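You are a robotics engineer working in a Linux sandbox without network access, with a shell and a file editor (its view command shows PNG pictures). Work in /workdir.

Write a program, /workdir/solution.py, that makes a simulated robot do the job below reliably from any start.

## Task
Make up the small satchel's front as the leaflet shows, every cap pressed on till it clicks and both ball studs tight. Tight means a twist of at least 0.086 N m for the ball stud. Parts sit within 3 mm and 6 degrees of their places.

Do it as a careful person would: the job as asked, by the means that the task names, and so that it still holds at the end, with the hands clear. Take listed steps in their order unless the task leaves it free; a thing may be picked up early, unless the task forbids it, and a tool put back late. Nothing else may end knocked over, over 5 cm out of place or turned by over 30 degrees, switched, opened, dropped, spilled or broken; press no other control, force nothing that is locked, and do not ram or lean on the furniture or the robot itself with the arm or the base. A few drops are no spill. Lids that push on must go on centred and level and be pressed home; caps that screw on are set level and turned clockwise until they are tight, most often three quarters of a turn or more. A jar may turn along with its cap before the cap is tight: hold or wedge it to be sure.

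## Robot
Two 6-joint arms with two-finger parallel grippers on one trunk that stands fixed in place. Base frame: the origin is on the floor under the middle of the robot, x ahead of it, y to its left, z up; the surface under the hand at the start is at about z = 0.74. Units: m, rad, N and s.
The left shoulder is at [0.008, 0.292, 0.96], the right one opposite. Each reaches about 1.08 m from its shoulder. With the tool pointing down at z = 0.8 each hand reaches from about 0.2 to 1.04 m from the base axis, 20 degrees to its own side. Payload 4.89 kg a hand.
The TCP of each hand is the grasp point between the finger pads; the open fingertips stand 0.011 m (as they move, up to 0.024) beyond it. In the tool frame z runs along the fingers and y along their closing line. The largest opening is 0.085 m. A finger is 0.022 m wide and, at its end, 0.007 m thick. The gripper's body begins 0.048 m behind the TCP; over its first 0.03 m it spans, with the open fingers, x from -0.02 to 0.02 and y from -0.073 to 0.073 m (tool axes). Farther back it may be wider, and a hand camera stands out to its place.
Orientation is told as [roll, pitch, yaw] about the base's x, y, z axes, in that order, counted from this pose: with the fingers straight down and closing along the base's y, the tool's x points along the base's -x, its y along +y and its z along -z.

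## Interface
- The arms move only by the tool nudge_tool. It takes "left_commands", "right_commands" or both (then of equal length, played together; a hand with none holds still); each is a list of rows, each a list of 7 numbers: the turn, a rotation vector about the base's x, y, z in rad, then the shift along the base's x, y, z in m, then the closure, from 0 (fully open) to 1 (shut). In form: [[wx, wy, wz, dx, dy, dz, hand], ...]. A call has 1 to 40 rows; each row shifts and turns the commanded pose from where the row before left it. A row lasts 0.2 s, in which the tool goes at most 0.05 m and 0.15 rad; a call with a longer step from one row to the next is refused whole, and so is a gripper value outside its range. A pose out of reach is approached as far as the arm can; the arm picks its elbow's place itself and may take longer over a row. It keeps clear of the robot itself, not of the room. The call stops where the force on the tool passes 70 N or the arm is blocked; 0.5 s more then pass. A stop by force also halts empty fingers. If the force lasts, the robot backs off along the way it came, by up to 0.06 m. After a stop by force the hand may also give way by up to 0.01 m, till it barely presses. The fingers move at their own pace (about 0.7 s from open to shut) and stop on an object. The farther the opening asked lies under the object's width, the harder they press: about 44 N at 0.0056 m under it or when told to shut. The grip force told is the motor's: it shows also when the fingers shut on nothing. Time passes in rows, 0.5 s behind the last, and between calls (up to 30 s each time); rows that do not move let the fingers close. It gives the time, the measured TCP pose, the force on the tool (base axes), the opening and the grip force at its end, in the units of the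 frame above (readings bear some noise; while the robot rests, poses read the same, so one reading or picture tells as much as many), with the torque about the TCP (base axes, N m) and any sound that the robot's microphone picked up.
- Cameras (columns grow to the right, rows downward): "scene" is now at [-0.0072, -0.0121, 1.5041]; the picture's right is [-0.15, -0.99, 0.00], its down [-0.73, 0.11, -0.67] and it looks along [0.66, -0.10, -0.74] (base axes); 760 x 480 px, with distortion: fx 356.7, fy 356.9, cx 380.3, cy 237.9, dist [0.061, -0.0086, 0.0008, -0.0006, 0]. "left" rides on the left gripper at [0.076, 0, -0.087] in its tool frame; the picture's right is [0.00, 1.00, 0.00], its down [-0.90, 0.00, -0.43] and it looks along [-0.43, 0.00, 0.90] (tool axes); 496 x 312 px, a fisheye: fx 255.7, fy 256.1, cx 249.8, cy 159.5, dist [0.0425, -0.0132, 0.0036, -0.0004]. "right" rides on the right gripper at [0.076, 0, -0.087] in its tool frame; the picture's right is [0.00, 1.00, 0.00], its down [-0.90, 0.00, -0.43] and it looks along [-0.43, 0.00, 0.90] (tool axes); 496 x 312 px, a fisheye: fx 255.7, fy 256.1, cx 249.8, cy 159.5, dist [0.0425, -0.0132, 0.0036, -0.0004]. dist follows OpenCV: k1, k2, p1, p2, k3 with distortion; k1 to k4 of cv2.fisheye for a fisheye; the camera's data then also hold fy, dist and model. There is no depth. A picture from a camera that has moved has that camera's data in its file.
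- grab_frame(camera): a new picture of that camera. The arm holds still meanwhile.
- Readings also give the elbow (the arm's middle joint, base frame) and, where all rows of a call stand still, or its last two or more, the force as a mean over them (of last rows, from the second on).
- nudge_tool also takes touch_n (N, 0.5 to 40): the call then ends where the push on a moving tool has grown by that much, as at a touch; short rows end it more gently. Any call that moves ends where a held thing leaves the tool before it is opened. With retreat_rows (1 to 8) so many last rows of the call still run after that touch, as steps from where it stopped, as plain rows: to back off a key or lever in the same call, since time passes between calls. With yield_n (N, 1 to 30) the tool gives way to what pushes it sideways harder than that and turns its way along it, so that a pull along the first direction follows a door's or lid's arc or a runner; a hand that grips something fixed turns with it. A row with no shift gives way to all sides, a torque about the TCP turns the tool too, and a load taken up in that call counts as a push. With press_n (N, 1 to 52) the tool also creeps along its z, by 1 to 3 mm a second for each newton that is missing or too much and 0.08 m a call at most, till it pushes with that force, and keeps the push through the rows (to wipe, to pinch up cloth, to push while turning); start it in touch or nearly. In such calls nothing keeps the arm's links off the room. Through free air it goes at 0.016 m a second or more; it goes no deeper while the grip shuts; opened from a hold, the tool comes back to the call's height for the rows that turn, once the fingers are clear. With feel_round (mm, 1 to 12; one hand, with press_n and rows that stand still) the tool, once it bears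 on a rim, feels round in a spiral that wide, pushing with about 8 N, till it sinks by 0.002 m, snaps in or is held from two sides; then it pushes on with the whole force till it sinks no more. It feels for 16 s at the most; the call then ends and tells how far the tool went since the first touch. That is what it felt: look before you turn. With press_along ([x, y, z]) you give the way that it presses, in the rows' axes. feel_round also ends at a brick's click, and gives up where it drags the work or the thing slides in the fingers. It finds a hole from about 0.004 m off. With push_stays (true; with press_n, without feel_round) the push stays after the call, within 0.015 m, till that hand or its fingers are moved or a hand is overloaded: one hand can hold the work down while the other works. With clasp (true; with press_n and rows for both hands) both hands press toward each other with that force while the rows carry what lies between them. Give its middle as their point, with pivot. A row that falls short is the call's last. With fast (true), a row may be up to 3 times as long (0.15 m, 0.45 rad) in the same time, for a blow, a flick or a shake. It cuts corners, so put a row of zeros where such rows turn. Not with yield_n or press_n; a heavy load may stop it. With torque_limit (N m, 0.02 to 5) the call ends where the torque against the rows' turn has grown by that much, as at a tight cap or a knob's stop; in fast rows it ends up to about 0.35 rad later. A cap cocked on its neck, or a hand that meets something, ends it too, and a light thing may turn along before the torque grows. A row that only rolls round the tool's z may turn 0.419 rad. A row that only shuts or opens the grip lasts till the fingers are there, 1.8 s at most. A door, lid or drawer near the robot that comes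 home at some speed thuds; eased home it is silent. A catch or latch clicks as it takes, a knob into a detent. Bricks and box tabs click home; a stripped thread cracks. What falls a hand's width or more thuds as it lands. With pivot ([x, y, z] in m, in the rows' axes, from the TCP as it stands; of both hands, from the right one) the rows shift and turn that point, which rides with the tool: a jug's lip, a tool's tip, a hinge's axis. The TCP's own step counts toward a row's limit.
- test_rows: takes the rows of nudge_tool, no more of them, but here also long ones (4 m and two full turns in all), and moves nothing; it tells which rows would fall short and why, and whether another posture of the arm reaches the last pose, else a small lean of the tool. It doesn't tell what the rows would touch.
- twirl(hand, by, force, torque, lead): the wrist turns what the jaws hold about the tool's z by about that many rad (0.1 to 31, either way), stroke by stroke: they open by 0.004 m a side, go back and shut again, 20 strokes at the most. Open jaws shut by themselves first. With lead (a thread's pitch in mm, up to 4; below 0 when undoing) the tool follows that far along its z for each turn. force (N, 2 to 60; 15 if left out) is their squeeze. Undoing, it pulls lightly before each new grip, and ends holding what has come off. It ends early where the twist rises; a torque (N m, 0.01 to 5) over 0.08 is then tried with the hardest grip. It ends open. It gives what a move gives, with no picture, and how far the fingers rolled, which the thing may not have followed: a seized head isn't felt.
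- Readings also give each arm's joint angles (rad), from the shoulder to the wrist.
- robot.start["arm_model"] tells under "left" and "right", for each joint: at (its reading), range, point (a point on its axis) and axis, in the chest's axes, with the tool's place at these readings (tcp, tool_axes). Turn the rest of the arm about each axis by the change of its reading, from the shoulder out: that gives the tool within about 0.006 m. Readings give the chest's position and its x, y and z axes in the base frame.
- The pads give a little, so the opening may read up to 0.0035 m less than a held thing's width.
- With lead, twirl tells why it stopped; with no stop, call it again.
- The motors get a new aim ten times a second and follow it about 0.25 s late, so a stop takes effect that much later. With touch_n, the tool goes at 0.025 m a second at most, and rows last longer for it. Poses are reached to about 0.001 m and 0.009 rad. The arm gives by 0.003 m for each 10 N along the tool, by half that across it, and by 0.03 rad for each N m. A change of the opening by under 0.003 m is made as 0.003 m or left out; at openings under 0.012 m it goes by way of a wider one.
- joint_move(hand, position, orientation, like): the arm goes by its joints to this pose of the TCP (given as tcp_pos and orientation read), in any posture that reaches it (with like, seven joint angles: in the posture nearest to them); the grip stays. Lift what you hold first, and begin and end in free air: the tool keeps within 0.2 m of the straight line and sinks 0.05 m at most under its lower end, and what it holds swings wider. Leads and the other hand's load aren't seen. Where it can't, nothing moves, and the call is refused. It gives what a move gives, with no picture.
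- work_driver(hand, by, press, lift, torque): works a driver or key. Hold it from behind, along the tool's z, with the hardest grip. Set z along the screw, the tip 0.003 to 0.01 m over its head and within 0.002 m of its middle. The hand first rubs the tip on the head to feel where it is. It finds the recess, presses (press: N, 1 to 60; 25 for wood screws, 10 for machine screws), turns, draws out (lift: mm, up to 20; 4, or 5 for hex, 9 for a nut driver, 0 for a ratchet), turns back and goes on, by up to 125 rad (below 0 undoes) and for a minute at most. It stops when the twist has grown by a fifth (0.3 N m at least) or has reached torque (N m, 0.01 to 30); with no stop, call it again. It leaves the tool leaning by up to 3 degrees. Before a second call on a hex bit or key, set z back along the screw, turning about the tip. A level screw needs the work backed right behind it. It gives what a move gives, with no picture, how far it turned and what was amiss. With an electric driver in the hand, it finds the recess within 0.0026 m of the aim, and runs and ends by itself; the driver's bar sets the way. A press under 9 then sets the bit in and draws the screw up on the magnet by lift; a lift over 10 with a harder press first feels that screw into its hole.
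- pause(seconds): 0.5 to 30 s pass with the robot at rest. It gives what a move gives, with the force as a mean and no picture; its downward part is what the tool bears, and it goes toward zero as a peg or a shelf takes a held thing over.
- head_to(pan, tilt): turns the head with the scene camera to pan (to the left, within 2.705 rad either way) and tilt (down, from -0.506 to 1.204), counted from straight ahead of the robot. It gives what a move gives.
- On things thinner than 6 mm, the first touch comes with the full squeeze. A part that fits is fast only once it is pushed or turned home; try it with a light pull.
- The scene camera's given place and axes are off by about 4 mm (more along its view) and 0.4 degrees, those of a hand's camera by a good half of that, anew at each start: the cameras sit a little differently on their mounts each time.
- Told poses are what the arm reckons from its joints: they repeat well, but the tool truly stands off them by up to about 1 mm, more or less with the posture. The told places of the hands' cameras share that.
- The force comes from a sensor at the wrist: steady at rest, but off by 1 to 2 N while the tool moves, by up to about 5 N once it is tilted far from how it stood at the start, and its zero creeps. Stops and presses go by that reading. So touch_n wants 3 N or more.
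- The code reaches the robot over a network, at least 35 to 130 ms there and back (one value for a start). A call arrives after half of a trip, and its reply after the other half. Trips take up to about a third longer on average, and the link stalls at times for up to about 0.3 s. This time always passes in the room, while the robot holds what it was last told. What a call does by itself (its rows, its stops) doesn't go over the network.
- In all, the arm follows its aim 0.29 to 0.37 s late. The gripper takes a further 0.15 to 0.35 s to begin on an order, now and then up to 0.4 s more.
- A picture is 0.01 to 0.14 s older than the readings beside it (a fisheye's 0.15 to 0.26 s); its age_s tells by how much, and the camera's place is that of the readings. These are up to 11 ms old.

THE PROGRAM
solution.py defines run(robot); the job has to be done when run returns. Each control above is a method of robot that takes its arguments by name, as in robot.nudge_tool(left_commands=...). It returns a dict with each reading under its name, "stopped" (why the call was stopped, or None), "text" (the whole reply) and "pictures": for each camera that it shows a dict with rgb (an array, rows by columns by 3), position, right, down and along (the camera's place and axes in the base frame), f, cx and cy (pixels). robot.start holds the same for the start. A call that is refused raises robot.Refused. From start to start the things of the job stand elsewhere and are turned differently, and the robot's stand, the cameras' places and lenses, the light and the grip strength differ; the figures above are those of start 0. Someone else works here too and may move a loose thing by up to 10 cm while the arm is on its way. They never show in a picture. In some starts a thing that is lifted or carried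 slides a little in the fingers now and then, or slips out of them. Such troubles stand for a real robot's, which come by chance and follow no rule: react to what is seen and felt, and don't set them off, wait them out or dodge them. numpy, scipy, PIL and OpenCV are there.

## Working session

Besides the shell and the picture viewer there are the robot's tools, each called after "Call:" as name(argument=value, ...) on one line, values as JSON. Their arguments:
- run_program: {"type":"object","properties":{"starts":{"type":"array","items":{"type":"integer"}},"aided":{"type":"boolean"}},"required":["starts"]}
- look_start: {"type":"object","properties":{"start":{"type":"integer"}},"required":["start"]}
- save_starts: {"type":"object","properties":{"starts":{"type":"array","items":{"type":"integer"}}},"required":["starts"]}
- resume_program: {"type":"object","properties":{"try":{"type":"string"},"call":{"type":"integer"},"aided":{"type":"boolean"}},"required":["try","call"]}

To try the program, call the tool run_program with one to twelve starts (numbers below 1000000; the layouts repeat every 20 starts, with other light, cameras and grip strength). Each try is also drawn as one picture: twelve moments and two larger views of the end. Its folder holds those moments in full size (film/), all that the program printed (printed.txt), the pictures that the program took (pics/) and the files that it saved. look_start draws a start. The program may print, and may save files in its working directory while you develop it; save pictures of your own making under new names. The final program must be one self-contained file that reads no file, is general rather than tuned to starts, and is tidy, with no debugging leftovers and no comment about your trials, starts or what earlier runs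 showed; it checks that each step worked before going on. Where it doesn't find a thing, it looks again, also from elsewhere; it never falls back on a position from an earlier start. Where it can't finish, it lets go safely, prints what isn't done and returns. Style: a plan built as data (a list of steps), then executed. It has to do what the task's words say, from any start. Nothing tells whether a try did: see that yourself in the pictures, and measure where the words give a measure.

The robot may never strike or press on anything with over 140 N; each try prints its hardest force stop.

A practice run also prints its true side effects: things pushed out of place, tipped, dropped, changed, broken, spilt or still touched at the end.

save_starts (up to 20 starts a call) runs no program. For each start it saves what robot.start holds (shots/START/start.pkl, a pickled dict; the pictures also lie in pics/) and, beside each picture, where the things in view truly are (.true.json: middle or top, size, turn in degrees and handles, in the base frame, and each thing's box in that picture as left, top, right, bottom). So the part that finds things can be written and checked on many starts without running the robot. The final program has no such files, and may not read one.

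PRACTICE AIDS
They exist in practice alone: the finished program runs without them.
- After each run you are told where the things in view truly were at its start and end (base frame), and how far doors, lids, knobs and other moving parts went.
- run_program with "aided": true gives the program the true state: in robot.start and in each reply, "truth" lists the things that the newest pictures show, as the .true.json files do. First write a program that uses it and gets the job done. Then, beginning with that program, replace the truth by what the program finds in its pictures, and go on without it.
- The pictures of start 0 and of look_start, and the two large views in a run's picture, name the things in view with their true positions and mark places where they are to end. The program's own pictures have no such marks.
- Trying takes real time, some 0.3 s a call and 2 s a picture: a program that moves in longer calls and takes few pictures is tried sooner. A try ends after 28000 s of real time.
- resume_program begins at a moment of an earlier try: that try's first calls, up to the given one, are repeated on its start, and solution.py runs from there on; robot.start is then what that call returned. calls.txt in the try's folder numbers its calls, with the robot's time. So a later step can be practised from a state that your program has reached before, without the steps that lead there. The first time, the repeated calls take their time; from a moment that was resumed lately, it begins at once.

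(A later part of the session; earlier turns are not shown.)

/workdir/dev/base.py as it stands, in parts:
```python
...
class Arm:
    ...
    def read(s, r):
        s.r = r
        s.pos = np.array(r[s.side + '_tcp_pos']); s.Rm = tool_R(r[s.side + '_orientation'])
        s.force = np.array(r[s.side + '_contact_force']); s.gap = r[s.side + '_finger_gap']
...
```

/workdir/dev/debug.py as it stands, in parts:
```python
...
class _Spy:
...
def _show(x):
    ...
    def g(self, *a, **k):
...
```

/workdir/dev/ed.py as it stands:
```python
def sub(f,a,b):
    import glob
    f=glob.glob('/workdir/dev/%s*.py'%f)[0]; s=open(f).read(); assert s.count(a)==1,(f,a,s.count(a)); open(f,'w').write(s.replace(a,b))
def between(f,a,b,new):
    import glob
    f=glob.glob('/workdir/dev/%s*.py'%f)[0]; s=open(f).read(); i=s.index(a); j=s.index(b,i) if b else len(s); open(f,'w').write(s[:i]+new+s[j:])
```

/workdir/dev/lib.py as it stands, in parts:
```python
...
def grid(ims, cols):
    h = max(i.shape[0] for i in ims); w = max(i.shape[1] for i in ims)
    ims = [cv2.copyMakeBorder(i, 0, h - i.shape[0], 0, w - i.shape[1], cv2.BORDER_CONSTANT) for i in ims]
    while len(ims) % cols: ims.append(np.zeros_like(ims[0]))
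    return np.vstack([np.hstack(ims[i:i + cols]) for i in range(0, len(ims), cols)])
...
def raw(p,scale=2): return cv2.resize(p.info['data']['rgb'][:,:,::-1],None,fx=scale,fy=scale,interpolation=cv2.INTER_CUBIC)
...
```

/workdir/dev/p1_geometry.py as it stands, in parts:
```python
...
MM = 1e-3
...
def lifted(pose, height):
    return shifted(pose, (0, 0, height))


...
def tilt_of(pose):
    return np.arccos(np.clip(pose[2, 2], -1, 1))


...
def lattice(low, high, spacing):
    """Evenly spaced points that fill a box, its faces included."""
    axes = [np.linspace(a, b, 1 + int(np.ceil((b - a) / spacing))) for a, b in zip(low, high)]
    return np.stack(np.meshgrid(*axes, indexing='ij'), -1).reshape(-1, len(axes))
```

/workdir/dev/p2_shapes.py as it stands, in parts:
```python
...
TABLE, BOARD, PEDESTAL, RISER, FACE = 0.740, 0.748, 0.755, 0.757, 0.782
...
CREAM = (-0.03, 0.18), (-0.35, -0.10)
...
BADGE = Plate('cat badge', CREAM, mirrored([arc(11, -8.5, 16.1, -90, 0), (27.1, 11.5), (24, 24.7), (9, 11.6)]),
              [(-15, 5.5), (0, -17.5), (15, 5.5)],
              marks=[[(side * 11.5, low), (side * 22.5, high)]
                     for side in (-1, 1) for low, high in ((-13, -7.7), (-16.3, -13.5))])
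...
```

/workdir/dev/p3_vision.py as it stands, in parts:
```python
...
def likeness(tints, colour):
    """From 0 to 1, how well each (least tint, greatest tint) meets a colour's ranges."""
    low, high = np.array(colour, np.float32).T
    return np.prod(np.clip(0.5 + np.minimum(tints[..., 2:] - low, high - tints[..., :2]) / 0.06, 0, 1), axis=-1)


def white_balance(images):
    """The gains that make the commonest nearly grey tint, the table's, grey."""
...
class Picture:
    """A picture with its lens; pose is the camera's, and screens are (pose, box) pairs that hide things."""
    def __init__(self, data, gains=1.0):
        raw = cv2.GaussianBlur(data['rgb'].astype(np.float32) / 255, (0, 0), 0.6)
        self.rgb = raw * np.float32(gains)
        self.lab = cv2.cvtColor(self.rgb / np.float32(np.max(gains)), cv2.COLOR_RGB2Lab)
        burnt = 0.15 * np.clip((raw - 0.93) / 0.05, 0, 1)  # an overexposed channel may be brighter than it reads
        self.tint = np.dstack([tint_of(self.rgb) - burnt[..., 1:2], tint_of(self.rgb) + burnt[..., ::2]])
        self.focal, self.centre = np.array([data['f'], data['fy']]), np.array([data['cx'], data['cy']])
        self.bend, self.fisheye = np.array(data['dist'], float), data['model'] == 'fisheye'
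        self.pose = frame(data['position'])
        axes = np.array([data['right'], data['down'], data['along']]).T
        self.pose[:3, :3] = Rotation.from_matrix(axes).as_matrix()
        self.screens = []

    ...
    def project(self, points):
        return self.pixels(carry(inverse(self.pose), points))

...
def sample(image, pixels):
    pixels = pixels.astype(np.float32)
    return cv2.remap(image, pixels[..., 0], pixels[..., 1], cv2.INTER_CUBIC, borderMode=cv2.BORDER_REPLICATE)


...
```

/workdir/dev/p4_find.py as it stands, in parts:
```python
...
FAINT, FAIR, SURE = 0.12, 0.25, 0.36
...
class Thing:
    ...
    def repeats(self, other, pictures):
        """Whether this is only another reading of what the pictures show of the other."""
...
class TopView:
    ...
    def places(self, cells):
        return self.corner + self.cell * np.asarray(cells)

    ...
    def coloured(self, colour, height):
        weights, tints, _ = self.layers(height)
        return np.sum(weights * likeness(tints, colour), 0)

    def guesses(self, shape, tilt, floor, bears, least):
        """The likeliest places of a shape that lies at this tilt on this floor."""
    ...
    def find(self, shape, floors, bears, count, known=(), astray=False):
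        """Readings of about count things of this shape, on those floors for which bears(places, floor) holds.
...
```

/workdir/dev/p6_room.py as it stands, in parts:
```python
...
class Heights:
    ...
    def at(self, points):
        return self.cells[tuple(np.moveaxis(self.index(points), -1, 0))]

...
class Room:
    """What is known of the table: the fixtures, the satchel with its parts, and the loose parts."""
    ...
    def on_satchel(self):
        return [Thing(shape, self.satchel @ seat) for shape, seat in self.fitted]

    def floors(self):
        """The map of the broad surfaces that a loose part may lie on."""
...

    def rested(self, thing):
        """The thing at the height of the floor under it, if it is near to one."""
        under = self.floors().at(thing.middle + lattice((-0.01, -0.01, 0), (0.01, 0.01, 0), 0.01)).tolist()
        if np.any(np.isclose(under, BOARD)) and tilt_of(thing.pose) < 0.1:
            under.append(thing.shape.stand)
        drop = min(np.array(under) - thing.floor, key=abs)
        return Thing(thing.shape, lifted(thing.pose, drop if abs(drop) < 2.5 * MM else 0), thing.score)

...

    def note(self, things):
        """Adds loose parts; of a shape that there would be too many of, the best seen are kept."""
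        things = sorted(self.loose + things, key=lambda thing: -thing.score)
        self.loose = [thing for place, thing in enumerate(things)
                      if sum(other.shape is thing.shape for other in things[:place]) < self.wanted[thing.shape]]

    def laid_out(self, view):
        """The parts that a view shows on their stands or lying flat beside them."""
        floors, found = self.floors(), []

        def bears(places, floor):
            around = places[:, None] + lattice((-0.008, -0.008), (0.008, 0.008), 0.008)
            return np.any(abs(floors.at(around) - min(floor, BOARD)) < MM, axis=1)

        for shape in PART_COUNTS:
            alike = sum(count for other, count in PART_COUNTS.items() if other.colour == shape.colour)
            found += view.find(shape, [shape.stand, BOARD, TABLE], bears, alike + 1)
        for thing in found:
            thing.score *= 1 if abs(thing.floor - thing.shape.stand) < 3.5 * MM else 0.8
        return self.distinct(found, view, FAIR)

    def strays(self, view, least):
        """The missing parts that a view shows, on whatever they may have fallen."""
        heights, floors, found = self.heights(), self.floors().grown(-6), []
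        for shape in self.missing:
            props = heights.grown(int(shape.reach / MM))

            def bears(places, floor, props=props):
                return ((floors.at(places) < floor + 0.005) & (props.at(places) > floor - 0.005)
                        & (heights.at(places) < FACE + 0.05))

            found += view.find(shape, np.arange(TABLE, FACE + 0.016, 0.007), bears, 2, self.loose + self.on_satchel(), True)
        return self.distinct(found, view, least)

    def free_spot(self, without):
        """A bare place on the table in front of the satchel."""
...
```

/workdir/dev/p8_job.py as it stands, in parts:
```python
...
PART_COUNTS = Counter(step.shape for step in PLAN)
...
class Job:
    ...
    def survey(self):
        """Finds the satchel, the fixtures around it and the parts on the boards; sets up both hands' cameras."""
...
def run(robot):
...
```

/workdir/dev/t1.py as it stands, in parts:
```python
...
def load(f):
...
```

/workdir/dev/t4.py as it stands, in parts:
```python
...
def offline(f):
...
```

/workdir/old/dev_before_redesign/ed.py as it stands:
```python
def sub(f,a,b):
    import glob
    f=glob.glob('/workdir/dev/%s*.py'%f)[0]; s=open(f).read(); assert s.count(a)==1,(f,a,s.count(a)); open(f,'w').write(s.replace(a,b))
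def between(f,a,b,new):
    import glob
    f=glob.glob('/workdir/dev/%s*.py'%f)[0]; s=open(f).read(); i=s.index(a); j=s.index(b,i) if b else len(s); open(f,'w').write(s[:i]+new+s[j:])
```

```bash
cd /workdir; export OMP_NUM_THREADS=1 OPENBLAS_NUM_THREADS=1; cat > dev/t8.py <<'E'
exec(open('/workdir/dev/t4.py').read().split("if __name__")[0])
_lr=level_reading
def level_reading(g,P):
    r=_lr(g,P)
    if g.shape is BADGE: print('\n   guess',_show(g),'->',_show(r),end='')
    return r
_d=Room.distinct
def d(self,things,view,least):
    r=_d(self,things,view,least); print('\n kept',[_show(t) for t in r]); return r
Room.distinct=d
offline(glob.glob('runs/015_*29')[0])
E
python3 dev/t8.py
```

```text
runs/015_start29 wall -0.564
   guess cat badge(545.1 182.8 761.0 y-6.0 t0.0) s0.64 -> cat badge(545.9 182.8 761.1 y-7.4 t0.0) s0.19
   guess cat badge(566.1 337.3 761.0 y174.0 t0.0) s0.64 -> cat badge(565.7 339.0 759.0 y173.2 t0.0) s0.19
   guess cat badge(566.1 341.8 752.0 y174.0 t0.0) s0.63 -> cat badge(565.7 340.9 755.1 y173.0 t0.0) s0.18
   guess cat badge(543.6 178.3 752.0 y-6.0 t0.0) s0.62 -> cat badge(545.4 180.7 757.4 y-5.6 t0.0) s0.17
 kept ['ring tab(728.6 158.7 761.0 y-97.8 t0.0) s0.66', 'ring tab(749.2 314.7 758.0 y-96.8 t0.0) s0.65', 'flap panel(645.2 248.3 761.0 y-97.2 t0.0) s0.63', 'pocket panel(555.8 259.8 761.0 y-97.2 t0.0) s0.58', 'silver concho(731.8 224.0 755.0 y0.0 t0.0) s0.29', 'eye cap(614.3 465.1 740.0 y0.0 t0.0) s0.25']
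  left 20.1s 6
   guess cat badge(837.8 -257.1 752.0 y180.0 t0.0) s0.62 -> cat badge(838.6 -256.5 750.7 y179.4 t0.0) s0.24
   guess cat badge(831.8 -260.1 761.0 y174.0 t0.0) s0.60 -> cat badge(836.2 -257.5 754.4 y177.1 t0.0) s0.24
   guess cat badge(710.3 -336.6 752.0 y162.0 t0.0) s0.54 -> cat badge(709.9 -335.9 753.4 y160.7 t0.0) s0.14
   guess cat badge(656.3 -332.1 761.0 y180.0 t0.0) s0.54 -> cat badge(657.5 -333.3 762.7 y179.3 t0.0) s0.13
 kept ['eye cap(742.0 -350.3 755.0 y-0.0 t0.0) s0.92', 'eye cap(741.6 -395.1 755.0 y-0.0 t0.0) s0.90', 'rivet cap(696.6 -440.2 755.0 y-0.0 t0.0) s0.70', 'nose cap(741.6 -440.2 755.0 y0.0 t0.0) s0.66', 'rivet cap(651.5 -441.3 755.0 y-0.0 t0.0) s0.65', 'ball stud(831.4 -395.7 755.0 y0.0 t0.0) s0.63', 'rivet cap(696.7 -395.0 755.0 y-0.0 t0.0) s0.62', 'silver concho(786.6 -395.5 755.0 y0.0 t0.0) s0.62', 'silver concho(786.9 -350.7 755.0 y0.0 t0.0) s0.62', 'closing strap(743.5 -302.6 761.0 y-90.2 t0.0) s0.57', 'closing strap(743.6 -253.8 761.0 y-90.2 t0.0) s0.56', 'ball stud(810.2 -322.6 756.2 y-63.6 t90.0) s0.48', 'rivet cap(651.8 -394.6 755.0 y-0.0 t0.0) s0.47', 'rivet cap(696.9 -350.1 755.0 y-0.0 t0.0) s0.36', 'rivet cap(652.0 -349.9 755.0 y-0.0 t0.0) s0.29']
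  right 20.9s 19 missing {'cat badge': 1} spot [458.5 -49.5]
    flap p: 0.63/1@57    pocket: 0.58/1@57    cat ba:     ring t: 0.66/8@57 0.65/8@54    closin: 0.57/1@57 0.56/1@57    ball s: 0.63/1@55 0.48/1L@48
    rivet : 0.70/47@55 0.65/2@55 0.62/44@55 0.47/1@55 0.36/1@55 0.29/1@55    eye ca: 0.92/99@55 0.90/99@55    nose c: 0.66/99@55    silver: 0.62/1@55 0.62/1@55
   guess cat badge(826.2 -360.5 751.0 y-6.0 t0.0) s0.45 -> cat badge(826.2 -360.0 751.0 y-6.2 t0.0) s0.08
   guess cat badge(832.2 -363.5 758.0 y6.0 t0.0) s0.44 -> cat badge(833.8 -363.8 756.7 y3.0 t0.0) s0.09
   guess cat badge(784.2 -435.5 751.0 y-0.0 t0.0) s0.44 -> cat badge(785.5 -435.2 748.3 y0.1 t0.0) s0.07
   guess cat badge(787.2 -432.5 758.0 y-90.0 t0.0) s0.43 -> cat badge(786.5 -432.4 758.8 y-92.0 t0.0) s0.05
   guess cat badge(832.2 -375.5 754.0 y-174.0 t180.0) s0.57 -> cat badge(833.1 -375.6 753.7 y-176.4 t180.0) s0.15
   guess cat badge(838.2 -372.5 747.0 y-174.0 t180.0) s0.56 -> cat badge(837.8 -371.5 746.5 y-174.1 t180.0) s0.16
   guess cat badge(785.7 -435.5 747.0 y-0.0 t180.0) s0.56 -> cat badge(785.5 -435.2 744.3 y0.1 t180.0) s0.14
   guess cat badge(838.2 -435.5 747.0 y-0.0 t180.0) s0.54 -> cat badge(838.8 -435.6 744.6 y-0.5 t180.0) s0.16
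 kept ['ball stud(832.1 -395.7 755.0 y-0.0 t0.0) s0.68']

   guess cat badge(833.4 -290.2 758.0 y174.0 t0.0) s0.53 -> cat badge(834.1 -290.0 756.6 y179.3 t0.0) s0.16
   guess cat badge(818.4 -288.7 765.0 y144.0 t0.0) s0.53 -> cat badge(817.7 -288.0 764.5 y144.6 t0.0) s0.10
   guess cat badge(771.9 -336.7 758.0 y-144.0 t0.0) s0.51 -> cat badge(772.7 -335.9 757.9 y-142.6 t0.0) s0.10
   guess cat badge(774.9 -336.7 751.0 y-138.0 t0.0) s0.50 -> cat badge(774.5 -337.1 755.3 y-139.5 t0.0) s0.09
   guess cat badge(837.9 -372.7 747.0 y-174.0 t180.0) s0.56 -> cat badge(837.7 -371.4 746.6 y-174.1 t180.0) s0.16
   guess cat badge(831.9 -375.7 754.0 y-174.0 t180.0) s0.56 -> cat badge(833.0 -375.7 753.9 y-176.4 t180.0) s0.15
   guess cat badge(833.4 -294.7 754.0 y-0.0 t180.0) s0.55 -> cat badge(834.0 -294.1 752.7 y-0.1 t180.0) s0.18
   guess cat badge(833.4 -308.2 754.0 y-0.0 t180.0) s0.54 -> cat badge(832.6 -307.1 754.8 y-1.5 t180.0) s0.19
 kept ['ball stud(810.0 -322.5 756.2 y-62.7 t90.0) s0.58']
    ball s: 0.68/2@55 0.58/1L@48 27.6s
```

```bash
cd /workdir; export OMP_NUM_THREADS=1 OPENBLAS_NUM_THREADS=1; time timeout 550 python3 dev/t7.py 20 22 23 36
```

```text
20 10s ring l c11.8 l0 y-14>-0 STAGE(t0 part 0 drop 0) | DRAG ball stud r way [27. 30.] | ballS r c12.3 l-15 y-135>90 STAGE(t75 part 0 drop 0)
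22 8s ballS r c29.2 l0 y-10>-0 STAGE(t0 part 90 drop 0) | ballS r c12.1 l-15 y-90>75 STAGE(t75 part 0 drop 0)
23 10s ball r c11.5 l-12 y-75>0 STAGE(t12 part 0 drop 0)
36 9s cat l c10.9 l0 y12>-0 STAGE(t0 part 0 drop 1) | ring l c11.4 l0 y11>-0 STAGE(t0 part 0 drop 0) | ballS r c31.1 l-38 y-35>-0 STAGE(t38 part 90 drop 0) | ballS r c13.8 l38 y-0>-0 STAGE(t52 part 0 drop 0)
real	0m38.756s
user	0m38.228s
sys	0m0.516s
```

```bash
cd /workdir; export OMP_NUM_THREADS=1 OPENBLAS_NUM_THREADS=1; python3 - <<'E'
exec(open('/workdir/dev/ed.py').read())
between('p6' if 'def rested' in open('/workdir/dev/p6_room.py').read() else 'p5','    def rested','    def note(self, things)','''    def rested(self, thing, slack):
        """The thing at the height of the floor under it, if it is near to one."""
        under = self.floors().at(thing.middle + lattice((-0.01, -0.01, 0), (0.01, 0.01, 0), 0.01)).tolist()
        if np.any(np.isclose(under, BOARD)) and tilt_of(thing.pose) < 0.1:
            under.append(thing.shape.stand)
        drop = min(np.array(under) - thing.floor, key=abs)
        return Thing(thing.shape, lifted(thing.pose, drop if abs(drop) < slack else 0), thing.score)

    def distinct(self, things, view, least):
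        """Those readings that score well enough and repeat no other thing, the best first."""
        known, kept = self.loose + self.on_satchel(), []
        for thing in sorted(things, key=lambda thing: -thing.score * thing.shape.reach ** 0.5):
            if thing.score > least and not any(thing.repeats(other, view.pictures) for other in known + kept):
                kept.append(thing)
        return sorted(kept, key=lambda thing: -thing.score)

''')
sub('p6','''        for shape in PART_COUNTS:
            alike = sum(count for other, count in PART_COUNTS.items() if other.colour == shape.colour)
            found += view.find(shape, [shape.stand, BOARD, TABLE], bears, alike + 1)
        for thing in found:
            thing.score *= 1 if abs(thing.floor - thing.shape.stand) < 3.5 * MM else 0.8
        return self.distinct(found, view, FAIR)
''','''        for shape in PART_COUNTS - Counter(thing.shape for thing in self.loose if thing.score > SURE):
            alike = sum(count for other, count in PART_COUNTS.items() if other.colour == shape.colour)
            found += view.find(shape, [shape.stand, BOARD, TABLE], bears, alike + 3)
        for thing in found:
            thing.score *= 1 if abs(thing.floor - thing.shape.stand) < 3.5 * MM else 0.8
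        return [self.rested(thing, 5 * MM) for thing in self.distinct(found, view, FAIR)]
''')
sub('p6','''        return self.distinct(found, view, least)

    def free_spot''','''        return [self.rested(thing, 2.5 * MM) for thing in self.distinct(found, view, least)]

    def free_spot''')
E
cat > /tmp/prof.py <<'E'
import cProfile,pstats
exec(open('/workdir/dev/t4.py').read().split("if __name__")[0])
cProfile.run("offline(glob.glob('runs/015_*29')[0])",'/tmp/p.out')
pstats.Stats('/tmp/p.out').sort_stats('cumtime').print_stats(35)
E
python3 /tmp/prof.py | cut -c1-170
```

```text
runs/015_start29 wall -0.564  left 21.2s 7  right 19.3s 19 missing {'cat badge': 1} spot [458.5 -49.5]
    flap p: 0.63/1@57    pocket: 0.58/1@57    cat ba:     ring t: 0.66/8@57 0.65/7@57    closin: 0.57/1@57 0.56/1@57    ball s: 0.63/1@55 0.48/1L@48
    rivet : 0.70/47@55 0.65/2@55 0.62/44@55 0.47/1@55 0.36/1@55 0.29/1@55    eye ca: 0.92/99@55 0.90/99@55    nose c: 0.66/99@55    silver: 0.62/1@55 0.62/1@55    ball s:
Fri Dec 25 14:40:04 2026    /tmp/p.out

         9534526 function calls (9532838 primitive calls) in 79.535 seconds

   Ordered by: cumulative time
   List reduced from 477 to 35 due to restriction <35>

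   ncalls  tottime  percall  cumtime  percall filename:lineno(function)
        1    0.000    0.000   79.538   79.538 {built-in method builtins.exec}
        1    0.002    0.002   79.538   79.538 <string>:1(<module>)
        1    0.003    0.003   79.536   79.536 <string>:3(offline)
       24    0.011    0.000   74.556    3.107 /workdir/dev/p4_find.py:187(find)
      369    0.014    0.000   48.865    0.132 /workdir/dev/p4_find.py:79(judged)
      377    1.005    0.003   47.835    0.127 /workdir/dev/p3_vision.py:122(align)
      375    0.017    0.000   46.626    0.124 /workdir/dev/p3_vision.py:159(fit)
        2    0.001    0.000   39.951   19.976 /workdir/dev/p6_room.py:120(laid_out)
7456/5788    0.010    0.000   35.431    0.006 {built-in method builtins.max}
      104    0.000    0.000   35.426    0.341 /workdir/dev/p4_find.py:88(best)
     6058    0.723    0.000   34.294    0.006 /workdir/dev/p3_vision.py:108(match_edges)
      139    0.002    0.000   30.528    0.220 /workdir/dev/p4_find.py:92(level_reading)
        2    0.001    0.000   29.679   14.840 /workdir/dev/p6_room.py:135(strays)
      220    0.005    0.000   22.789    0.104 /workdir/dev/p4_find.py:99(<genexpr>)
      132    8.888    0.067   22.297    0.169 /workdir/dev/p4_find.py:151(guesses)
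       10    0.001    0.000   18.449    1.845 /workdir/dev/p4_find.py:103(slanted_reading)
     6052    4.866    0.001   15.730    0.003 /workdir/dev/p3_vision.py:88(edge_offsets)
    10046    3.802    0.000   14.444    0.001 /workdir/dev/p3_vision.py:62(shows)
      100    0.001    0.000   12.635    0.126 /workdir/dev/p4_find.py:109(<genexpr>)
     6402    0.565    0.000   12.126    0.002 {built-in method builtins.sum}
    15155    0.562    0.000   11.070    0.001 /workdir/dev/p3_vision.py:134(misses)
    63661    4.608    0.000   10.470    0.000 /workdir/dev/p3_vision.py:42(pixels)
    24208    1.755    0.000    8.720    0.000 /workdir/dev/p3_vision.py:93(<genexpr>)
    19390    0.151    0.000    8.170    0.000 /workdir/dev/p3_vision.py:76(sample)
    19390    7.645    0.000    7.645    0.000 {remap}
   260032    7.083    0.000    7.083    0.000 {method 'reduce' of 'numpy.ufunc' objects}
    17724    4.821    0.000    6.738    0.000 /workdir/dev/p4_find.py:173(<genexpr>)
       60    0.001    0.000    5.813    0.097 /workdir/dev/p4_find.py:111(<genexpr>)
        3    0.000    0.000    5.531    1.844 /workdir/dev/p4_find.py:208(find_satchel)
    57153    0.711    0.000    4.921    0.000 /workdir/dev/p1_geometry.py:17(frame)
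    15066    0.062    0.000    4.661    0.000 /workdir/dev/p3_vision.py:59(project)
      135    0.027    0.000    4.545    0.034 /workdir/dev/p4_find.py:147(coloured)
    43522    0.705    0.000    4.213    0.000 /workdir/dev/p1_geometry.py:45(varied)
    41361    0.163    0.000    4.127    0.000 /workdir/dev/p3_vision.py:161(<lambda>)
   256376    3.977    0.000    4.121    0.000 /workdir/dev/p1_geometry.py:33(carry)
```

```bash
cd /workdir; export OMP_NUM_THREADS=1 OPENBLAS_NUM_THREADS=1; cat > dev/t8.py <<'E'
exec(open('/workdir/dev/t4.py').read().split("if __name__")[0])
class Done(Exception): pass
def lo(self,view):
    floors=self.floors()
    def bears(places, floor):
        around = places[:, None] + lattice((-0.008, -0.008), (0.008, 0.008), 0.008)
        return np.any(abs(floors.at(around) - min(floor, BOARD)) < MM, axis=1)
    for g in view.guesses(BADGE,0,RISER,bears,0.3): print('\n',_show(g),'->',_show(level_reading(g,view.pictures)),end='')
    c=view.coloured(CREAM,0.761)
    cv2.imwrite('/tmp/a.png',grid([cv2.resize((np.clip(p.rgb[:,:,::-1],0,1)*255).astype(np.uint8),None,fx=1.5,fy=1.5) for p in view.pictures]+[cv2.cvtColor((c*255).astype(np.uint8),cv2.COLOR_GRAY2BGR)[:460]],2))
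    raise Done
Room.laid_out=lo
try: offline(glob.glob('runs/015_*29')[0])
except Done: pass
E
python3 dev/t8.py; grep -n "def find" -A32 old/dev_before_redesign/p4_find.py | head -70
```

```text
runs/015_start29 wall -0.564
 cat badge(545.1 182.8 761.0 y-6.0 t0.0) s0.64 -> cat badge(545.9 182.8 761.1 y-7.4 t0.0) s0.19
 cat badge(566.1 337.3 761.0 y174.0 t0.0) s0.64 -> cat badge(565.7 339.0 759.0 y173.2 t0.0) s0.19
 cat badge(551.1 221.8 761.0 y174.0 t0.0) s0.60 -> cat badge(550.8 219.7 761.0 y172.5 t0.0) s0.20
 cat badge(548.1 199.3 761.0 y-6.0 t0.0) s0.60 -> cat badge(547.8 196.9 761.1 y-7.0 t0.0) s0.19
 cat badge(552.6 235.3 761.0 y-6.0 t0.0) s0.60 -> cat badge(552.4 232.7 761.0 y-6.6 t0.0) s0.19
 cat badge(554.1 248.8 761.0 y174.0 t0.0) s0.59 -> cat badge(554.7 249.6 761.5 y172.8 t0.0) s0.17
 cat badge(752.1 286.3 761.0 y-6.0 t0.0) s0.59 -> cat badge(753.6 287.0 758.7 y-6.4 t0.0) s0.21
 cat badge(738.6 184.3 761.0 y174.0 t0.0) s0.59 -> cat badge(741.8 183.9 758.7 y171.8 t0.0) s0.23
 cat badge(555.6 260.8 761.0 y174.0 t0.0) s0.59 -> cat badge(555.8 258.5 761.6 y-6.9 t0.0) s0.16
 cat badge(563.1 319.3 761.0 y168.0 t0.0) s0.58 -> cat badge(563.7 321.6 761.3 y173.2 t0.0) s0.14
 cat badge(734.1 196.3 761.0 y-18.0 t0.0) s0.58 -> cat badge(736.0 194.2 757.8 y-18.3 t0.0) s0.18
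 cat badge(558.6 284.8 761.0 y-6.0 t0.0) s0.58 -> cat badge(559.4 287.3 760.4 y174.0 t0.0) s0.14144:    def find(self, shape, floors, bears, count):
145-        """Things of this shape on those floors for which bears(places, floor) holds, best first."""
146-        things = []
147-        for rest in shape.rests:
148-            guesses = [guess for floor in floors if floor != shape.stand or rest is shape.rests[0]
149-                       for guess in self.guesses(shape, rest, floor, bears, count)]
150-            guesses = sorted(guesses, key=lambda guess: -guess[0])[:count + 1 if isinstance(shape, Plate) else None]
151-            things += [best_reading(shape, pose, self.pictures) for _, pose in guesses]
152-        for thing in things:
153-            thing.score *= 1 if abs(floor_of(thing) - shape.stand) < 3.5 * MM else 0.8
154-        return sorted(things, key=lambda thing: -thing.score)
155-
156-
157:def find_wall(scene):
158-    """The y of the wall on the right, from the dark crease along its foot."""
159-    xs, ys = np.arange(0.36, 0.95, 0.004), np.arange(-0.9, -0.4, 0.002)
160-    points = np.stack(np.meshgrid(xs, ys, TABLE, indexing='ij'), -1)[:, :, 0]
161-    light = sample(scene.lab[..., 0], scene.project(points))
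162-    return float(ys[6 + np.argmax(np.median(light[:, 12:] + light[:, :-12] - 2 * light[:, 6:-6], axis=0))])
163-
164-
165:def find_board(view, satchel, outward):
166-    """The corners of the wooden board on one side of the satchel, or None."""
167-    wood = (view.coloured(WOOD, BOARD) > 0.6).astype(np.uint8)
168-    wood = cv2.morphologyEx(wood, cv2.MORPH_OPEN, np.ones((5, 5), np.uint8))
169-    wood = cv2.morphologyEx(wood, cv2.MORPH_CLOSE, np.ones((7, 7), np.uint8))
170-    patches = [view.places(outline[:, 0, ::-1]).astype(np.float32)
171-               for outline in cv2.findContours(wood, cv2.RETR_EXTERNAL, cv2.CHAIN_APPROX_SIMPLE)[0]]
172-    patches = [patch for patch in patches if cv2.contourArea(patch) > 0.004 and 0.42 < patch[:, 0].mean() < 0.95
173-               and (patch[:, 1].mean() - satchel[1, 3]) * outward > 0.1]
174-    return raised(cv2.boxPoints(cv2.minAreaRect(np.vstack(patches))) / MM, BOARD / MM) if patches else None
175-
176-
177:def find_leaflet(scene, behind):
178-    """The pose of the leaflet's foot: it is a busy patch with a calm border, farther off than behind."""
179-    light = scene.lab[..., 0]
180-    slope = np.hypot(cv2.Sobel(light, -1, 0, 1), cv2.Sobel(light, -1, 1, 0)) / 4
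181-    busy = cv2.GaussianBlur(slope ** 2 / (slope ** 2 + 25), (0, 0), 1.2)
182-    inside = raised(lattice((-195, 15), (195, 255), 30), 0)
183-    outside = along(raised(rounded(228, -20, 315, 1, 1), 0), 25 * MM)[0]
184-    places = lattice((behind[0] + 0.06, behind[1] - 0.3, TABLE), (behind[0] + 0.36, behind[1] + 0.3, TABLE), 0.01)
185-    things = []
186-    for yaw in np.radians(np.arange(-120, -59, 5)):
187-        pose = level((0, 0, 0), yaw) @ LEAFLET_REST
188-        within, around = (sample(busy, scene.project(places[:, None] + carry(pose, points))).mean(1)
189-                          for points in (inside, outside))
190-        things.append(Thing(LEAFLET, shifted(pose, places[np.argmax(within - around)]), np.max(within - around)))
191-    fits = [fit(LEAFLET, thing.pose, [scene], [20, 20, 0, 0, 0, 80])
192-            for thing in sorted(things, key=lambda thing: -thing.score)[:4]]
193-    return max(fits, key=lambda result: result.share).pose
```

View /tmp/a.png

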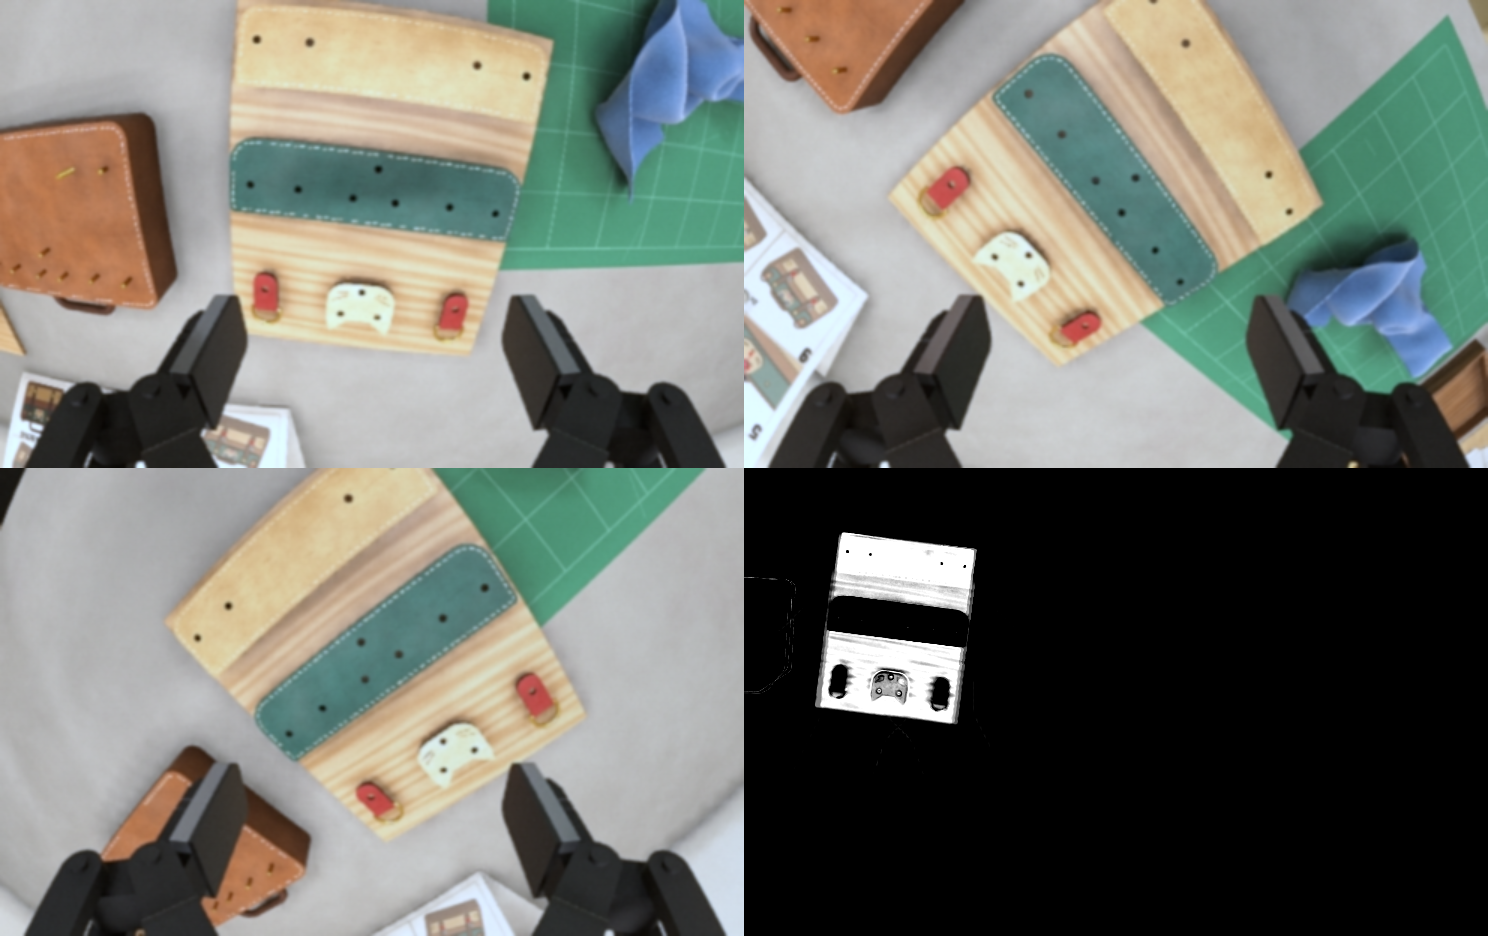

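```bash
cd /workdir; export OMP_NUM_THREADS=1 OPENBLAS_NUM_THREADS=1; cat > dev/t8.py <<'E'
exec(open('/workdir/dev/lib.py').read())
for f in sorted(glob.glob('runs/015_*')+glob.glob('runs/016_*')):
    D=pickle.load(open(f+'/survey.pkl','rb')); T=D['truth']; T=T['things'] if isinstance(T,dict) else T
    g=white_balance([v['data']['rgb'] for v in D['views']['left_satchel']])
    c=np.array([t['centre'] for t in T if t['name']=='cat badge'][0]); c[2]=0.761
    pts=c+lattice((-.003,-.003,0),(.003,.003,0),.002)
    out=[]
    for v in D['views']['left_board']:
        p=Picture(v['data'],g); px=p.project(pts)[None]
        rawc=np.median(sample(v['data']['rgb'].astype(np.float32),px)[0],0); t=np.median(sample(p.tint,px)[0],0)
        out.append('%s %s %.2f'%(rawc.round(),t,likeness(t,CREAM)))
    print(f[-2:],g,v['data']['rgb'].reshape(-1,3).max(0),' | '.join(out[:2]))
E
python3 dev/t8.py
```

```text
20 [0.96 1.   1.1 ] [255 255 239] [255. 233. 170.] [ 0.04 -0.21  0.19 -0.21] 1.00 | [251. 227. 169.] [ 0.06 -0.19  0.2  -0.19] 1.00
21 [0.96 1.   1.12] [252 237 227] [253. 226. 165.] [ 0.07 -0.2   0.22 -0.2 ] 1.00 | [255. 239. 178.] [ 0.   -0.2   0.17 -0.18] 1.00
22 [0.93 1.   1.12] [255 244 203] [240. 205. 147.] [ 0.08 -0.21  0.11 -0.21] 1.00 | [254. 219. 156.] [ 0.07 -0.21  0.22 -0.21] 1.00
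23 [0.99 1.   1.07] [255 255 251] [238. 210. 154.] [ 0.11 -0.23  0.12 -0.23] 1.00 | [253. 226. 167.] [ 0.1  -0.23  0.25 -0.23] 1.00
24 [0.91 1.   1.18] [255 251 227] [254. 229. 155.] [ 0.   -0.22  0.15 -0.22] 1.00 | [247. 208. 141.] [ 0.07 -0.21  0.19 -0.21] 1.00
25 [0.91 1.   1.21] [255 246 222] [255. 223. 150.] [ 0.04 -0.2   0.19 -0.2 ] 1.00 | [255. 223. 152.] [ 0.04 -0.19  0.19 -0.19] 1.00
26 [0.97 1.   1.09] [231 207 192] [218. 190. 139.] [ 0.11 -0.22  0.11 -0.22] 1.00 | [203. 178. 130.] [ 0.1  -0.22  0.1  -0.22] 1.00
27 [0.97 1.   1.13] [255 255 243] [249. 232. 173.] [ 0.03 -0.17  0.16 -0.17] 1.00 | [230. 218. 163.] [ 0.02 -0.16  0.02 -0.16] 1.00
28 [0.93 1.   1.14] [249 244 233] [254. 234. 173.] [ 0.01 -0.17  0.16 -0.16] 1.00 | [248. 230. 171.] [ 0.01 -0.16  0.14 -0.16] 1.00
29 [0.89 1.   1.21] [255 243 224] [255. 245. 185.] [-0.17 -0.19  0.08 -0.09] 1.00 | [253. 241. 184.] [-0.11 -0.13  0.09 -0.08] 0.93
31 [0.99 1.   1.08] [255 255 255] [255. 244. 184.] [-0.04 -0.27  0.19 -0.2 ] 1.00 | [254. 249. 192.] [-0.12 -0.31  0.16 -0.18] 1.00
33 [0.92 1.   1.2 ] [255 233 198] [250. 210. 139.] [ 0.09 -0.21  0.24 -0.21] 1.00 | [242. 206. 138.] [ 0.08 -0.21  0.14 -0.21] 1.00
36 [1.01 1.   1.09] [255 255 255] [228. 210. 157.] [ 0.08 -0.2   0.08 -0.2 ] 1.00 | [233. 220. 167.] [ 0.06 -0.18  0.06 -0.18] 1.00
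37 [0.96 1.   1.08] [243 241 228] [250. 220. 161.] [ 0.09 -0.23  0.23 -0.23] 1.00 | [236. 211. 158.] [ 0.07 -0.21  0.07 -0.21] 1.00
39 [0.96 1.   1.09] [255 255 255] [255. 244. 183.] [-0.06 -0.26  0.15 -0.19] 1.00 | [255. 236. 181.] [ 0.03 -0.18  0.18 -0.18] 1.00
```

```bash
cd /workdir; export OMP_NUM_THREADS=1 OPENBLAS_NUM_THREADS=1; python3 - <<'E'
exec(open('/workdir/dev/ed.py').read())
sub('p3','''        burnt = 0.15 * np.clip((raw - 0.93) / 0.05, 0, 1)  # an overexposed channel may be brighter than it reads
''','''        ceiling = np.maximum(raw.max((0, 1)), 0.85)
        burnt = 0.15 * np.clip((raw / ceiling - 0.93) / 0.05, 0, 1)  # an overexposed channel is brighter than it reads
''')
sub('p6','alike + 3)','alike + 2)')
E
(python3 dev/t4.py runs/015_start2[0-6] > /tmp/o1.txt 2>&1 &) ; timeout 570 python3 dev/t4.py runs/015_start2[7-9] runs/016_* > /tmp/o2.txt 2>&1; sleep 5; cat /tmp/o1.txt /tmp/o2.txt
```

```text
runs/015_start20 wall -0.662  left 21.4s 7  right 14.0s 20 missing {} spot [500.5 -49.5]
    flap p: 0.62/1@57    pocket: 0.69/1@57    cat ba: 0.63/1@57    ring t: 0.68/7@57 0.63/8@57    closin: 0.50/1@57 0.47/1@57    ball s: 0.72/2@55 0.44/3L@48
    rivet : 0.47/2@55 0.40/46@55 0.40/1@55 0.40/2@55 0.37/44@55 0.36/2@55    eye ca: 0.89/99@55 0.88/99@55    nose c: 0.64/99@55    silver: 0.61/2@55 0.58/2@55    ball s: 0.61/2@55 0.56/2L@48 4.2s
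runs/015_start21 wall -0.562  left 18.6s 5  right 13.1s 20 missing {} spot [440.5 -49.5]
    flap p: 0.72/1@57    pocket: 0.77/1@57    cat ba: 0.68/2@57    ring t: 0.74/8@57 0.73/8@57    closin: 0.56/2@57 0.54/1@57    ball s: 0.49/4L@48 0.41/1L@48
    rivet : 0.72/1@55 0.65/2@55 0.61/2@55 0.61/2@55 0.55/45@55 0.54/44@55    eye ca: 0.92/99@55 0.91/99@55    nose c: 0.62/99@55    silver: 0.62/1@55 0.60/2@55    ball s: 0.57/2L@48 0.54/3L@48 8.3s
runs/015_start22 wall -0.628  left 18.1s 5  right 11.0s 20 missing {} spot [446.5 -52.5]
    flap p: 0.54/0@57    pocket: 0.65/1@57    cat ba: 0.59/2@57    ring t: 0.66/7@57 0.64/7@57    closin: 0.61/2@57 0.61/2@57    ball s: 0.74/2@55 0.41/3L@40
    rivet : 0.79/2@55 0.76/2@55 0.69/2@55 0.67/3@55 0.66/44@55 0.63/45@55    eye ca: 0.89/99@55 0.88/99@55    nose c: 0.70/99@55    silver: 0.62/2@55 0.59/2@55    ball s: 0.73/2@55 0.57/2L@40 6.3s
runs/015_start23 wall -0.570  left 23.0s 5  right 19.2s 20 missing {} spot [464.5 -49.5]
    flap p: 0.71/1@57    pocket: 0.77/0@57    cat ba: 0.68/1@57    ring t: 0.75/7@57 0.74/8@57    closin: 0.59/1@57 0.53/1@57    ball s: 0.81/2@55 0.78/1@55
    rivet : 0.64/1@55 0.55/1@55 0.55/0@55 0.54/45@55 0.48/46@55 0.45/1@55    eye ca: 0.92/99@55 0.89/99@55    nose c: 0.69/99@55    silver: 0.64/1@55 0.62/0@55    ball s: 0.67/1@55 0.63/1@55 3.6s
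runs/015_start24 wall -0.668  left 21.8s 5  right 19.1s 20 missing {} spot [416.5 -49.5]
    flap p: 0.70/1@57    pocket: 0.75/1@57    cat ba: 0.72/0@57    ring t: 0.75/8@57 0.74/8@57    closin: 0.61/2@57 0.57/2@57    ball s: 0.75/1@55 0.72/2@55
    rivet : 0.71/1@55 0.68/1@55 0.61/44@55 0.56/2@55 0.54/45@55 0.49/1@55    eye ca: 0.84/99@55 0.83/99@55    nose c: 0.65/99@55    silver: 0.57/2@55 0.57/2@55    ball s: 0.68/2@55 0.66/1@55 2.7s
runs/015_start25 wall -0.580  left 18.1s 5  right 14.5s 20 missing {} spot [422.5 -49.5]
    flap p: 0.66/0@57    pocket: 0.69/0@57    cat ba: 0.67/1@57    ring t: 0.74/8@57 0.73/9@57    closin: 0.52/2@57 0.48/2@57    ball s: 0.65/3@55 0.55/3L@48
    rivet : 0.67/1@55 0.60/1@55 0.58/2@55 0.56/44@55 0.54/45@55 0.47/2@55    eye ca: 0.89/99@55 0.86/99@55    nose c: 0.58/99@55    silver: 0.59/2@55 0.59/2@55    ball s: 0.60/3L@48 0.58/2@55 7.7s
runs/015_start26 wall -0.676  left 19.4s 5  right 14.4s 20 missing {} spot [419.5 -49.5]
    flap p: 0.70/1@57    pocket: 0.77/1@57    cat ba: 0.69/1@57    ring t: 0.75/7@57 0.74/7@57    closin: 0.64/1@57 0.60/1@57    ball s: 0.82/1@55 0.60/2L@48
    rivet : 0.58/1@55 0.54/1@55 0.51/2@55 0.50/44@55 0.48/1@55 0.47/46@55    eye ca: 0.91/99@55 0.90/99@55    nose c: 0.69/99@55    silver: 0.63/2@55 0.61/1@55    ball s: 0.75/1@55 0.58/2L@48 7.0s
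runs/015_start27 wall -0.568  left 23.8s 5  right 14.0s 20 missing {} spot [503.5 -49.5]
    flap p: 0.65/1@57    pocket: 0.66/1@57    cat ba: 0.64/1@57    ring t: 0.73/8@57 0.70/8@57    closin: 0.53/2@57 0.52/2@57    ball s: 0.64/4@55 0.62/4L@48
    rivet : 0.66/45@55 0.62/46@55 0.61/3@55 0.56/2@55 0.43/2@55 0.43/3@55    eye ca: 0.90/99@55 0.89/99@55    nose c: 0.62/99@55    silver: 0.59/3@55 0.59/4@55    ball s: 0.65/2L@48 0.60/3@55 6.3s
runs/015_start28 wall -0.566  left 16.4s 5  right 9.5s 20 missing {} spot [377.5 -49.5]
    flap p: 0.61/1@57    pocket: 0.70/0@57    cat ba: 0.63/1@57    ring t: 0.65/7@57 0.65/7@57    closin: 0.61/1@57 0.57/1@57    ball s: 0.72/1@55 0.67/1@55
    rivet : 0.65/1@55 0.64/44@55 0.59/1@55 0.58/1@55 0.58/1@55 0.58/45@55    eye ca: 0.91/99@55 0.90/99@55    nose c: 0.70/99@55    silver: 0.64/1@55 0.63/1@55    ball s: 0.71/1@55 0.65/1@55 2.3s
runs/015_start29 wall -0.564  left 16.5s 8  right 11.0s 20 missing {} spot [458.5 -49.5]
    flap p: 0.63/1@57    pocket: 0.58/1@57    cat ba: 0.48/1@57    ring t: 0.66/8@57 0.65/7@57    closin: 0.57/1@57 0.56/1@57    ball s: 0.63/1@55 0.48/1L@48
    rivet : 0.70/47@55 0.65/2@55 0.62/44@55 0.47/1@55 0.36/1@55 0.29/1@55    eye ca: 0.92/99@55 0.90/99@55    nose c: 0.66/99@55    silver: 0.62/1@55 0.62/1@55    ball s: 0.68/2@55 0.58/1L@48 3.9s
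runs/016_start31 wall -0.572  left 23.1s 5  right 19.5s 20 missing {} spot [527.5 -49.5]
    flap p: 0.59/1@57    pocket: 0.71/1@57    cat ba: 0.62/1@57    ring t: 0.65/7@57 0.62/6@57    closin: 0.49/2@57 0.46/1@57    ball s: 0.45/7L@48 0.32/2L@48
    rivet : 0.57/2@55 0.55/2@55 0.48/1@55 0.45/2@55 0.44/45@55 0.39/47@55    eye ca: 0.88/99@55 0.86/99@55    nose c: 0.59/99@55    silver: 0.59/3@55 0.59/3@55    ball s: 0.52/2L@48 0.47/2L@48 16.7s
runs/016_start33 wall -0.576  left 21.9s 5  right 17.9s 20 missing {} spot [545.5 -49.5]
    flap p: 0.60/0@57    pocket: 0.69/0@57    cat ba: 0.62/1@57    ring t: 0.68/7@57 0.66/7@57    closin: 0.42/1@57 0.40/0@57    ball s: 0.44/2L@48 0.37/3L@48
    rivet : 0.44/1@55 0.43/1@55 0.42/2@55 0.41/2@55 0.38/46@55 0.34/45@55    eye ca: 0.86/99@55 0.85/99@55    nose c: 0.52/99@55    silver: 0.58/2@55 0.57/2@55    ball s: 0.55/1L@48 0.46/2L@48 12.9s
runs/016_start36 wall -0.672  left 21.7s 5  right 13.3s 20 missing {} spot [521.5 -49.5]
    flap p: 0.47/1@57    pocket: 0.60/0@57    cat ba: 0.56/1@57    ring t: 0.60/7@57 0.56/8@57    closin: 0.57/1@57 0.51/1@57    ball s: 0.70/1@55 0.55/1L@48
    rivet : 0.73/0@55 0.67/1@55 0.65/1@55 0.60/1@55 0.59/45@55 0.57/45@55    eye ca: 0.93/99@55 0.91/99@55    nose c: 0.65/99@55    silver: 0.65/0@55 0.62/0@55    ball s: 0.68/1@55 0.53/1L@48 7.2s
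runs/016_start37 wall -0.570  left 20.8s 5  right 11.0s 20 missing {} spot [590.5 -49.5]
    flap p: 0.71/1@57    pocket: 0.79/1@57    cat ba: 0.72/0@57    ring t: 0.75/9@57 0.74/8@57    closin: 0.58/1@57 0.54/1@57    ball s: 0.51/1L@48 0.41/1L@48
    rivet : 0.66/46@55 0.62/2@55 0.60/2@55 0.60/1@55 0.60/47@55 0.58/3@55    eye ca: 0.91/99@55 0.90/99@55    nose c: 0.71/99@55    silver: 0.62/1@55 0.61/1@55    ball s: 0.65/1L@48 0.59/1L@48 6.0s
runs/016_start39 wall -0.564  left 23.8s 5  right 16.6s 20 missing {} spot [539.5 -49.5]
    flap p: 0.72/1@57    pocket: 0.76/1@57    cat ba: 0.71/1@57    ring t: 0.73/7@57 0.71/8@57    closin: 0.58/2@57 0.55/2@57    ball s: 0.63/2@55 0.53/2L@48
    rivet : 0.65/2@55 0.64/44@55 0.59/2@55 0.58/44@55 0.58/2@55 0.53/2@55    eye ca: 0.87/99@55 0.87/99@55    nose c: 0.72/99@55    silver: 0.57/2@55 0.56/2@55    ball s: 0.74/2@55 0.65/2L@48 5.0s
```

```bash
cd /workdir; export OMP_NUM_THREADS=1 OPENBLAS_NUM_THREADS=1; (python3 dev/t7.py 20 21 22 23 24 25 26 27 > /tmp/o1.txt 2>&1 &) ; timeout 570 python3 dev/t7.py 28 29 31 33 36 37 39 > /tmp/o2.txt 2>&1; sleep 15; cat /tmp/o1.txt /tmp/o2.txt
```

```text
20 11s ring l c11.8 l0 y-14>-0 STAGE(t0 part 0 drop 0) | DRAG ball stud r way [27. 30.] | ballS r c12.3 l-15 y-135>90 STAGE(t75 part 0 drop 0)
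21 15s nose r c4.2 l20 y45>3 | ballS r c13.6 l-15 y-87>75 STAGE(t75 part 0 drop 0) | DRAG ball stud r way [19.  6.] | ballS r c26.7 l0 y3>-0 STAGE(t0 part 90 drop 0) | ballS r c12.1 l-15 y-90>75 STAGE(t75 part 0 drop 0)
22 7s ballS r c29.2 l0 y-10>-0 STAGE(t0 part 90 drop 0) | ballS r c12.1 l-15 y-90>75 STAGE(t75 part 0 drop 0)
23 12s ball r c11.5 l-12 y-75>0 STAGE(t12 part 0 drop 0)
24 8s 
25 10s ballS r c27.9 l0 y-63>-0 STAGE(t0 part 90 drop 0) | ballS r c12.1 l-15 y-90>75 STAGE(t75 part 0 drop 0)
26 8s ballS r c14.0 l38 y23>30 STAGE(t52 part 0 drop 0)
27 13s nose r c4.2 l20 y45>-0 | ball r c11.3 l-12 y-30>-0 STAGE(t12 part 0 drop 0) | ballS r c28.0 l0 y77>-0 STAGE(t0 part 90 drop 0) | ballS r c12.1 l-15 y90>75 STAGE(t75 part 0 drop 0)
28 16s ball r c11.3 l12 y15>-0 STAGE(t12 part 0 drop 0)
29 14s nose r c4.2 l-20 y-45>-3 | eye r c4.3 l-12 y-15>12 | ball r c11.5 l-12 y-75>0 STAGE(t12 part 0 drop 0) | DRAG ball stud r way [18.  9.] | ballS r c28.4 l0 y-63>-0 STAGE(t0 part 90 drop 0) | ballS r c13.8 l38 y-0>0 STAGE(t52 part 0 drop 0)
31 12s ring l c11.4 l0 y3>-0 STAGE(t0 part 0 drop 0) | DRAG ball stud r way [ -2. -20.] | ballS r c14.7 l-30 y-19>45 STAGE(t60 part 0 drop 0) | DRAG ball stud r way [ 16. -12.] | ballS r c13.5 l-30 y-86>45 STAGE(t60 part 0 drop 0)
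33 11s ring l c4.2 l0 y4>92 | ballS r c15.5 l-38 y35>15 STAGE(t52 part 0 drop 0) | ballS r c27.8 l0 y34>-0 STAGE(t0 part 90 drop 0) | ballS r c12.1 l-15 y90>90 STAGE(t75 part 0 drop 0)
36 10s cat l c10.9 l0 y12>-0 STAGE(t0 part 0 drop 1) | ring l c11.4 l0 y11>-0 STAGE(t0 part 0 drop 0) | ballS r c31.1 l-38 y-35>-0 STAGE(t38 part 90 drop 0) | ballS r c13.8 l38 y-0>-0 STAGE(t52 part 0 drop 0)
37 9s cat l c10.8 l0 y-3>-0 STAGE(t0 part 0 drop 1) | ring l c11.3 l0 y-4>-0 STAGE(t0 part 0 drop 0) | ballS r c12.0 l-15 y-53>90 STAGE(t75 part 0 drop 0) | ballS r c26.8 l0 y-29>-0 STAGE(t0 part 90 drop 0) | ballS r c12.1 l-15 y-90>90 STAGE(t75 part 0 drop 0)
39 10s ring l c11.5 l0 y9>-0 STAGE(t0 part 0 drop 0) | ballS r c28.0 l0 y-77>-0 STAGE(t0 part 90 drop 0) | ballS r c12.1 l-15 y-90>90 STAGE(t75 part 0 drop 0)
```

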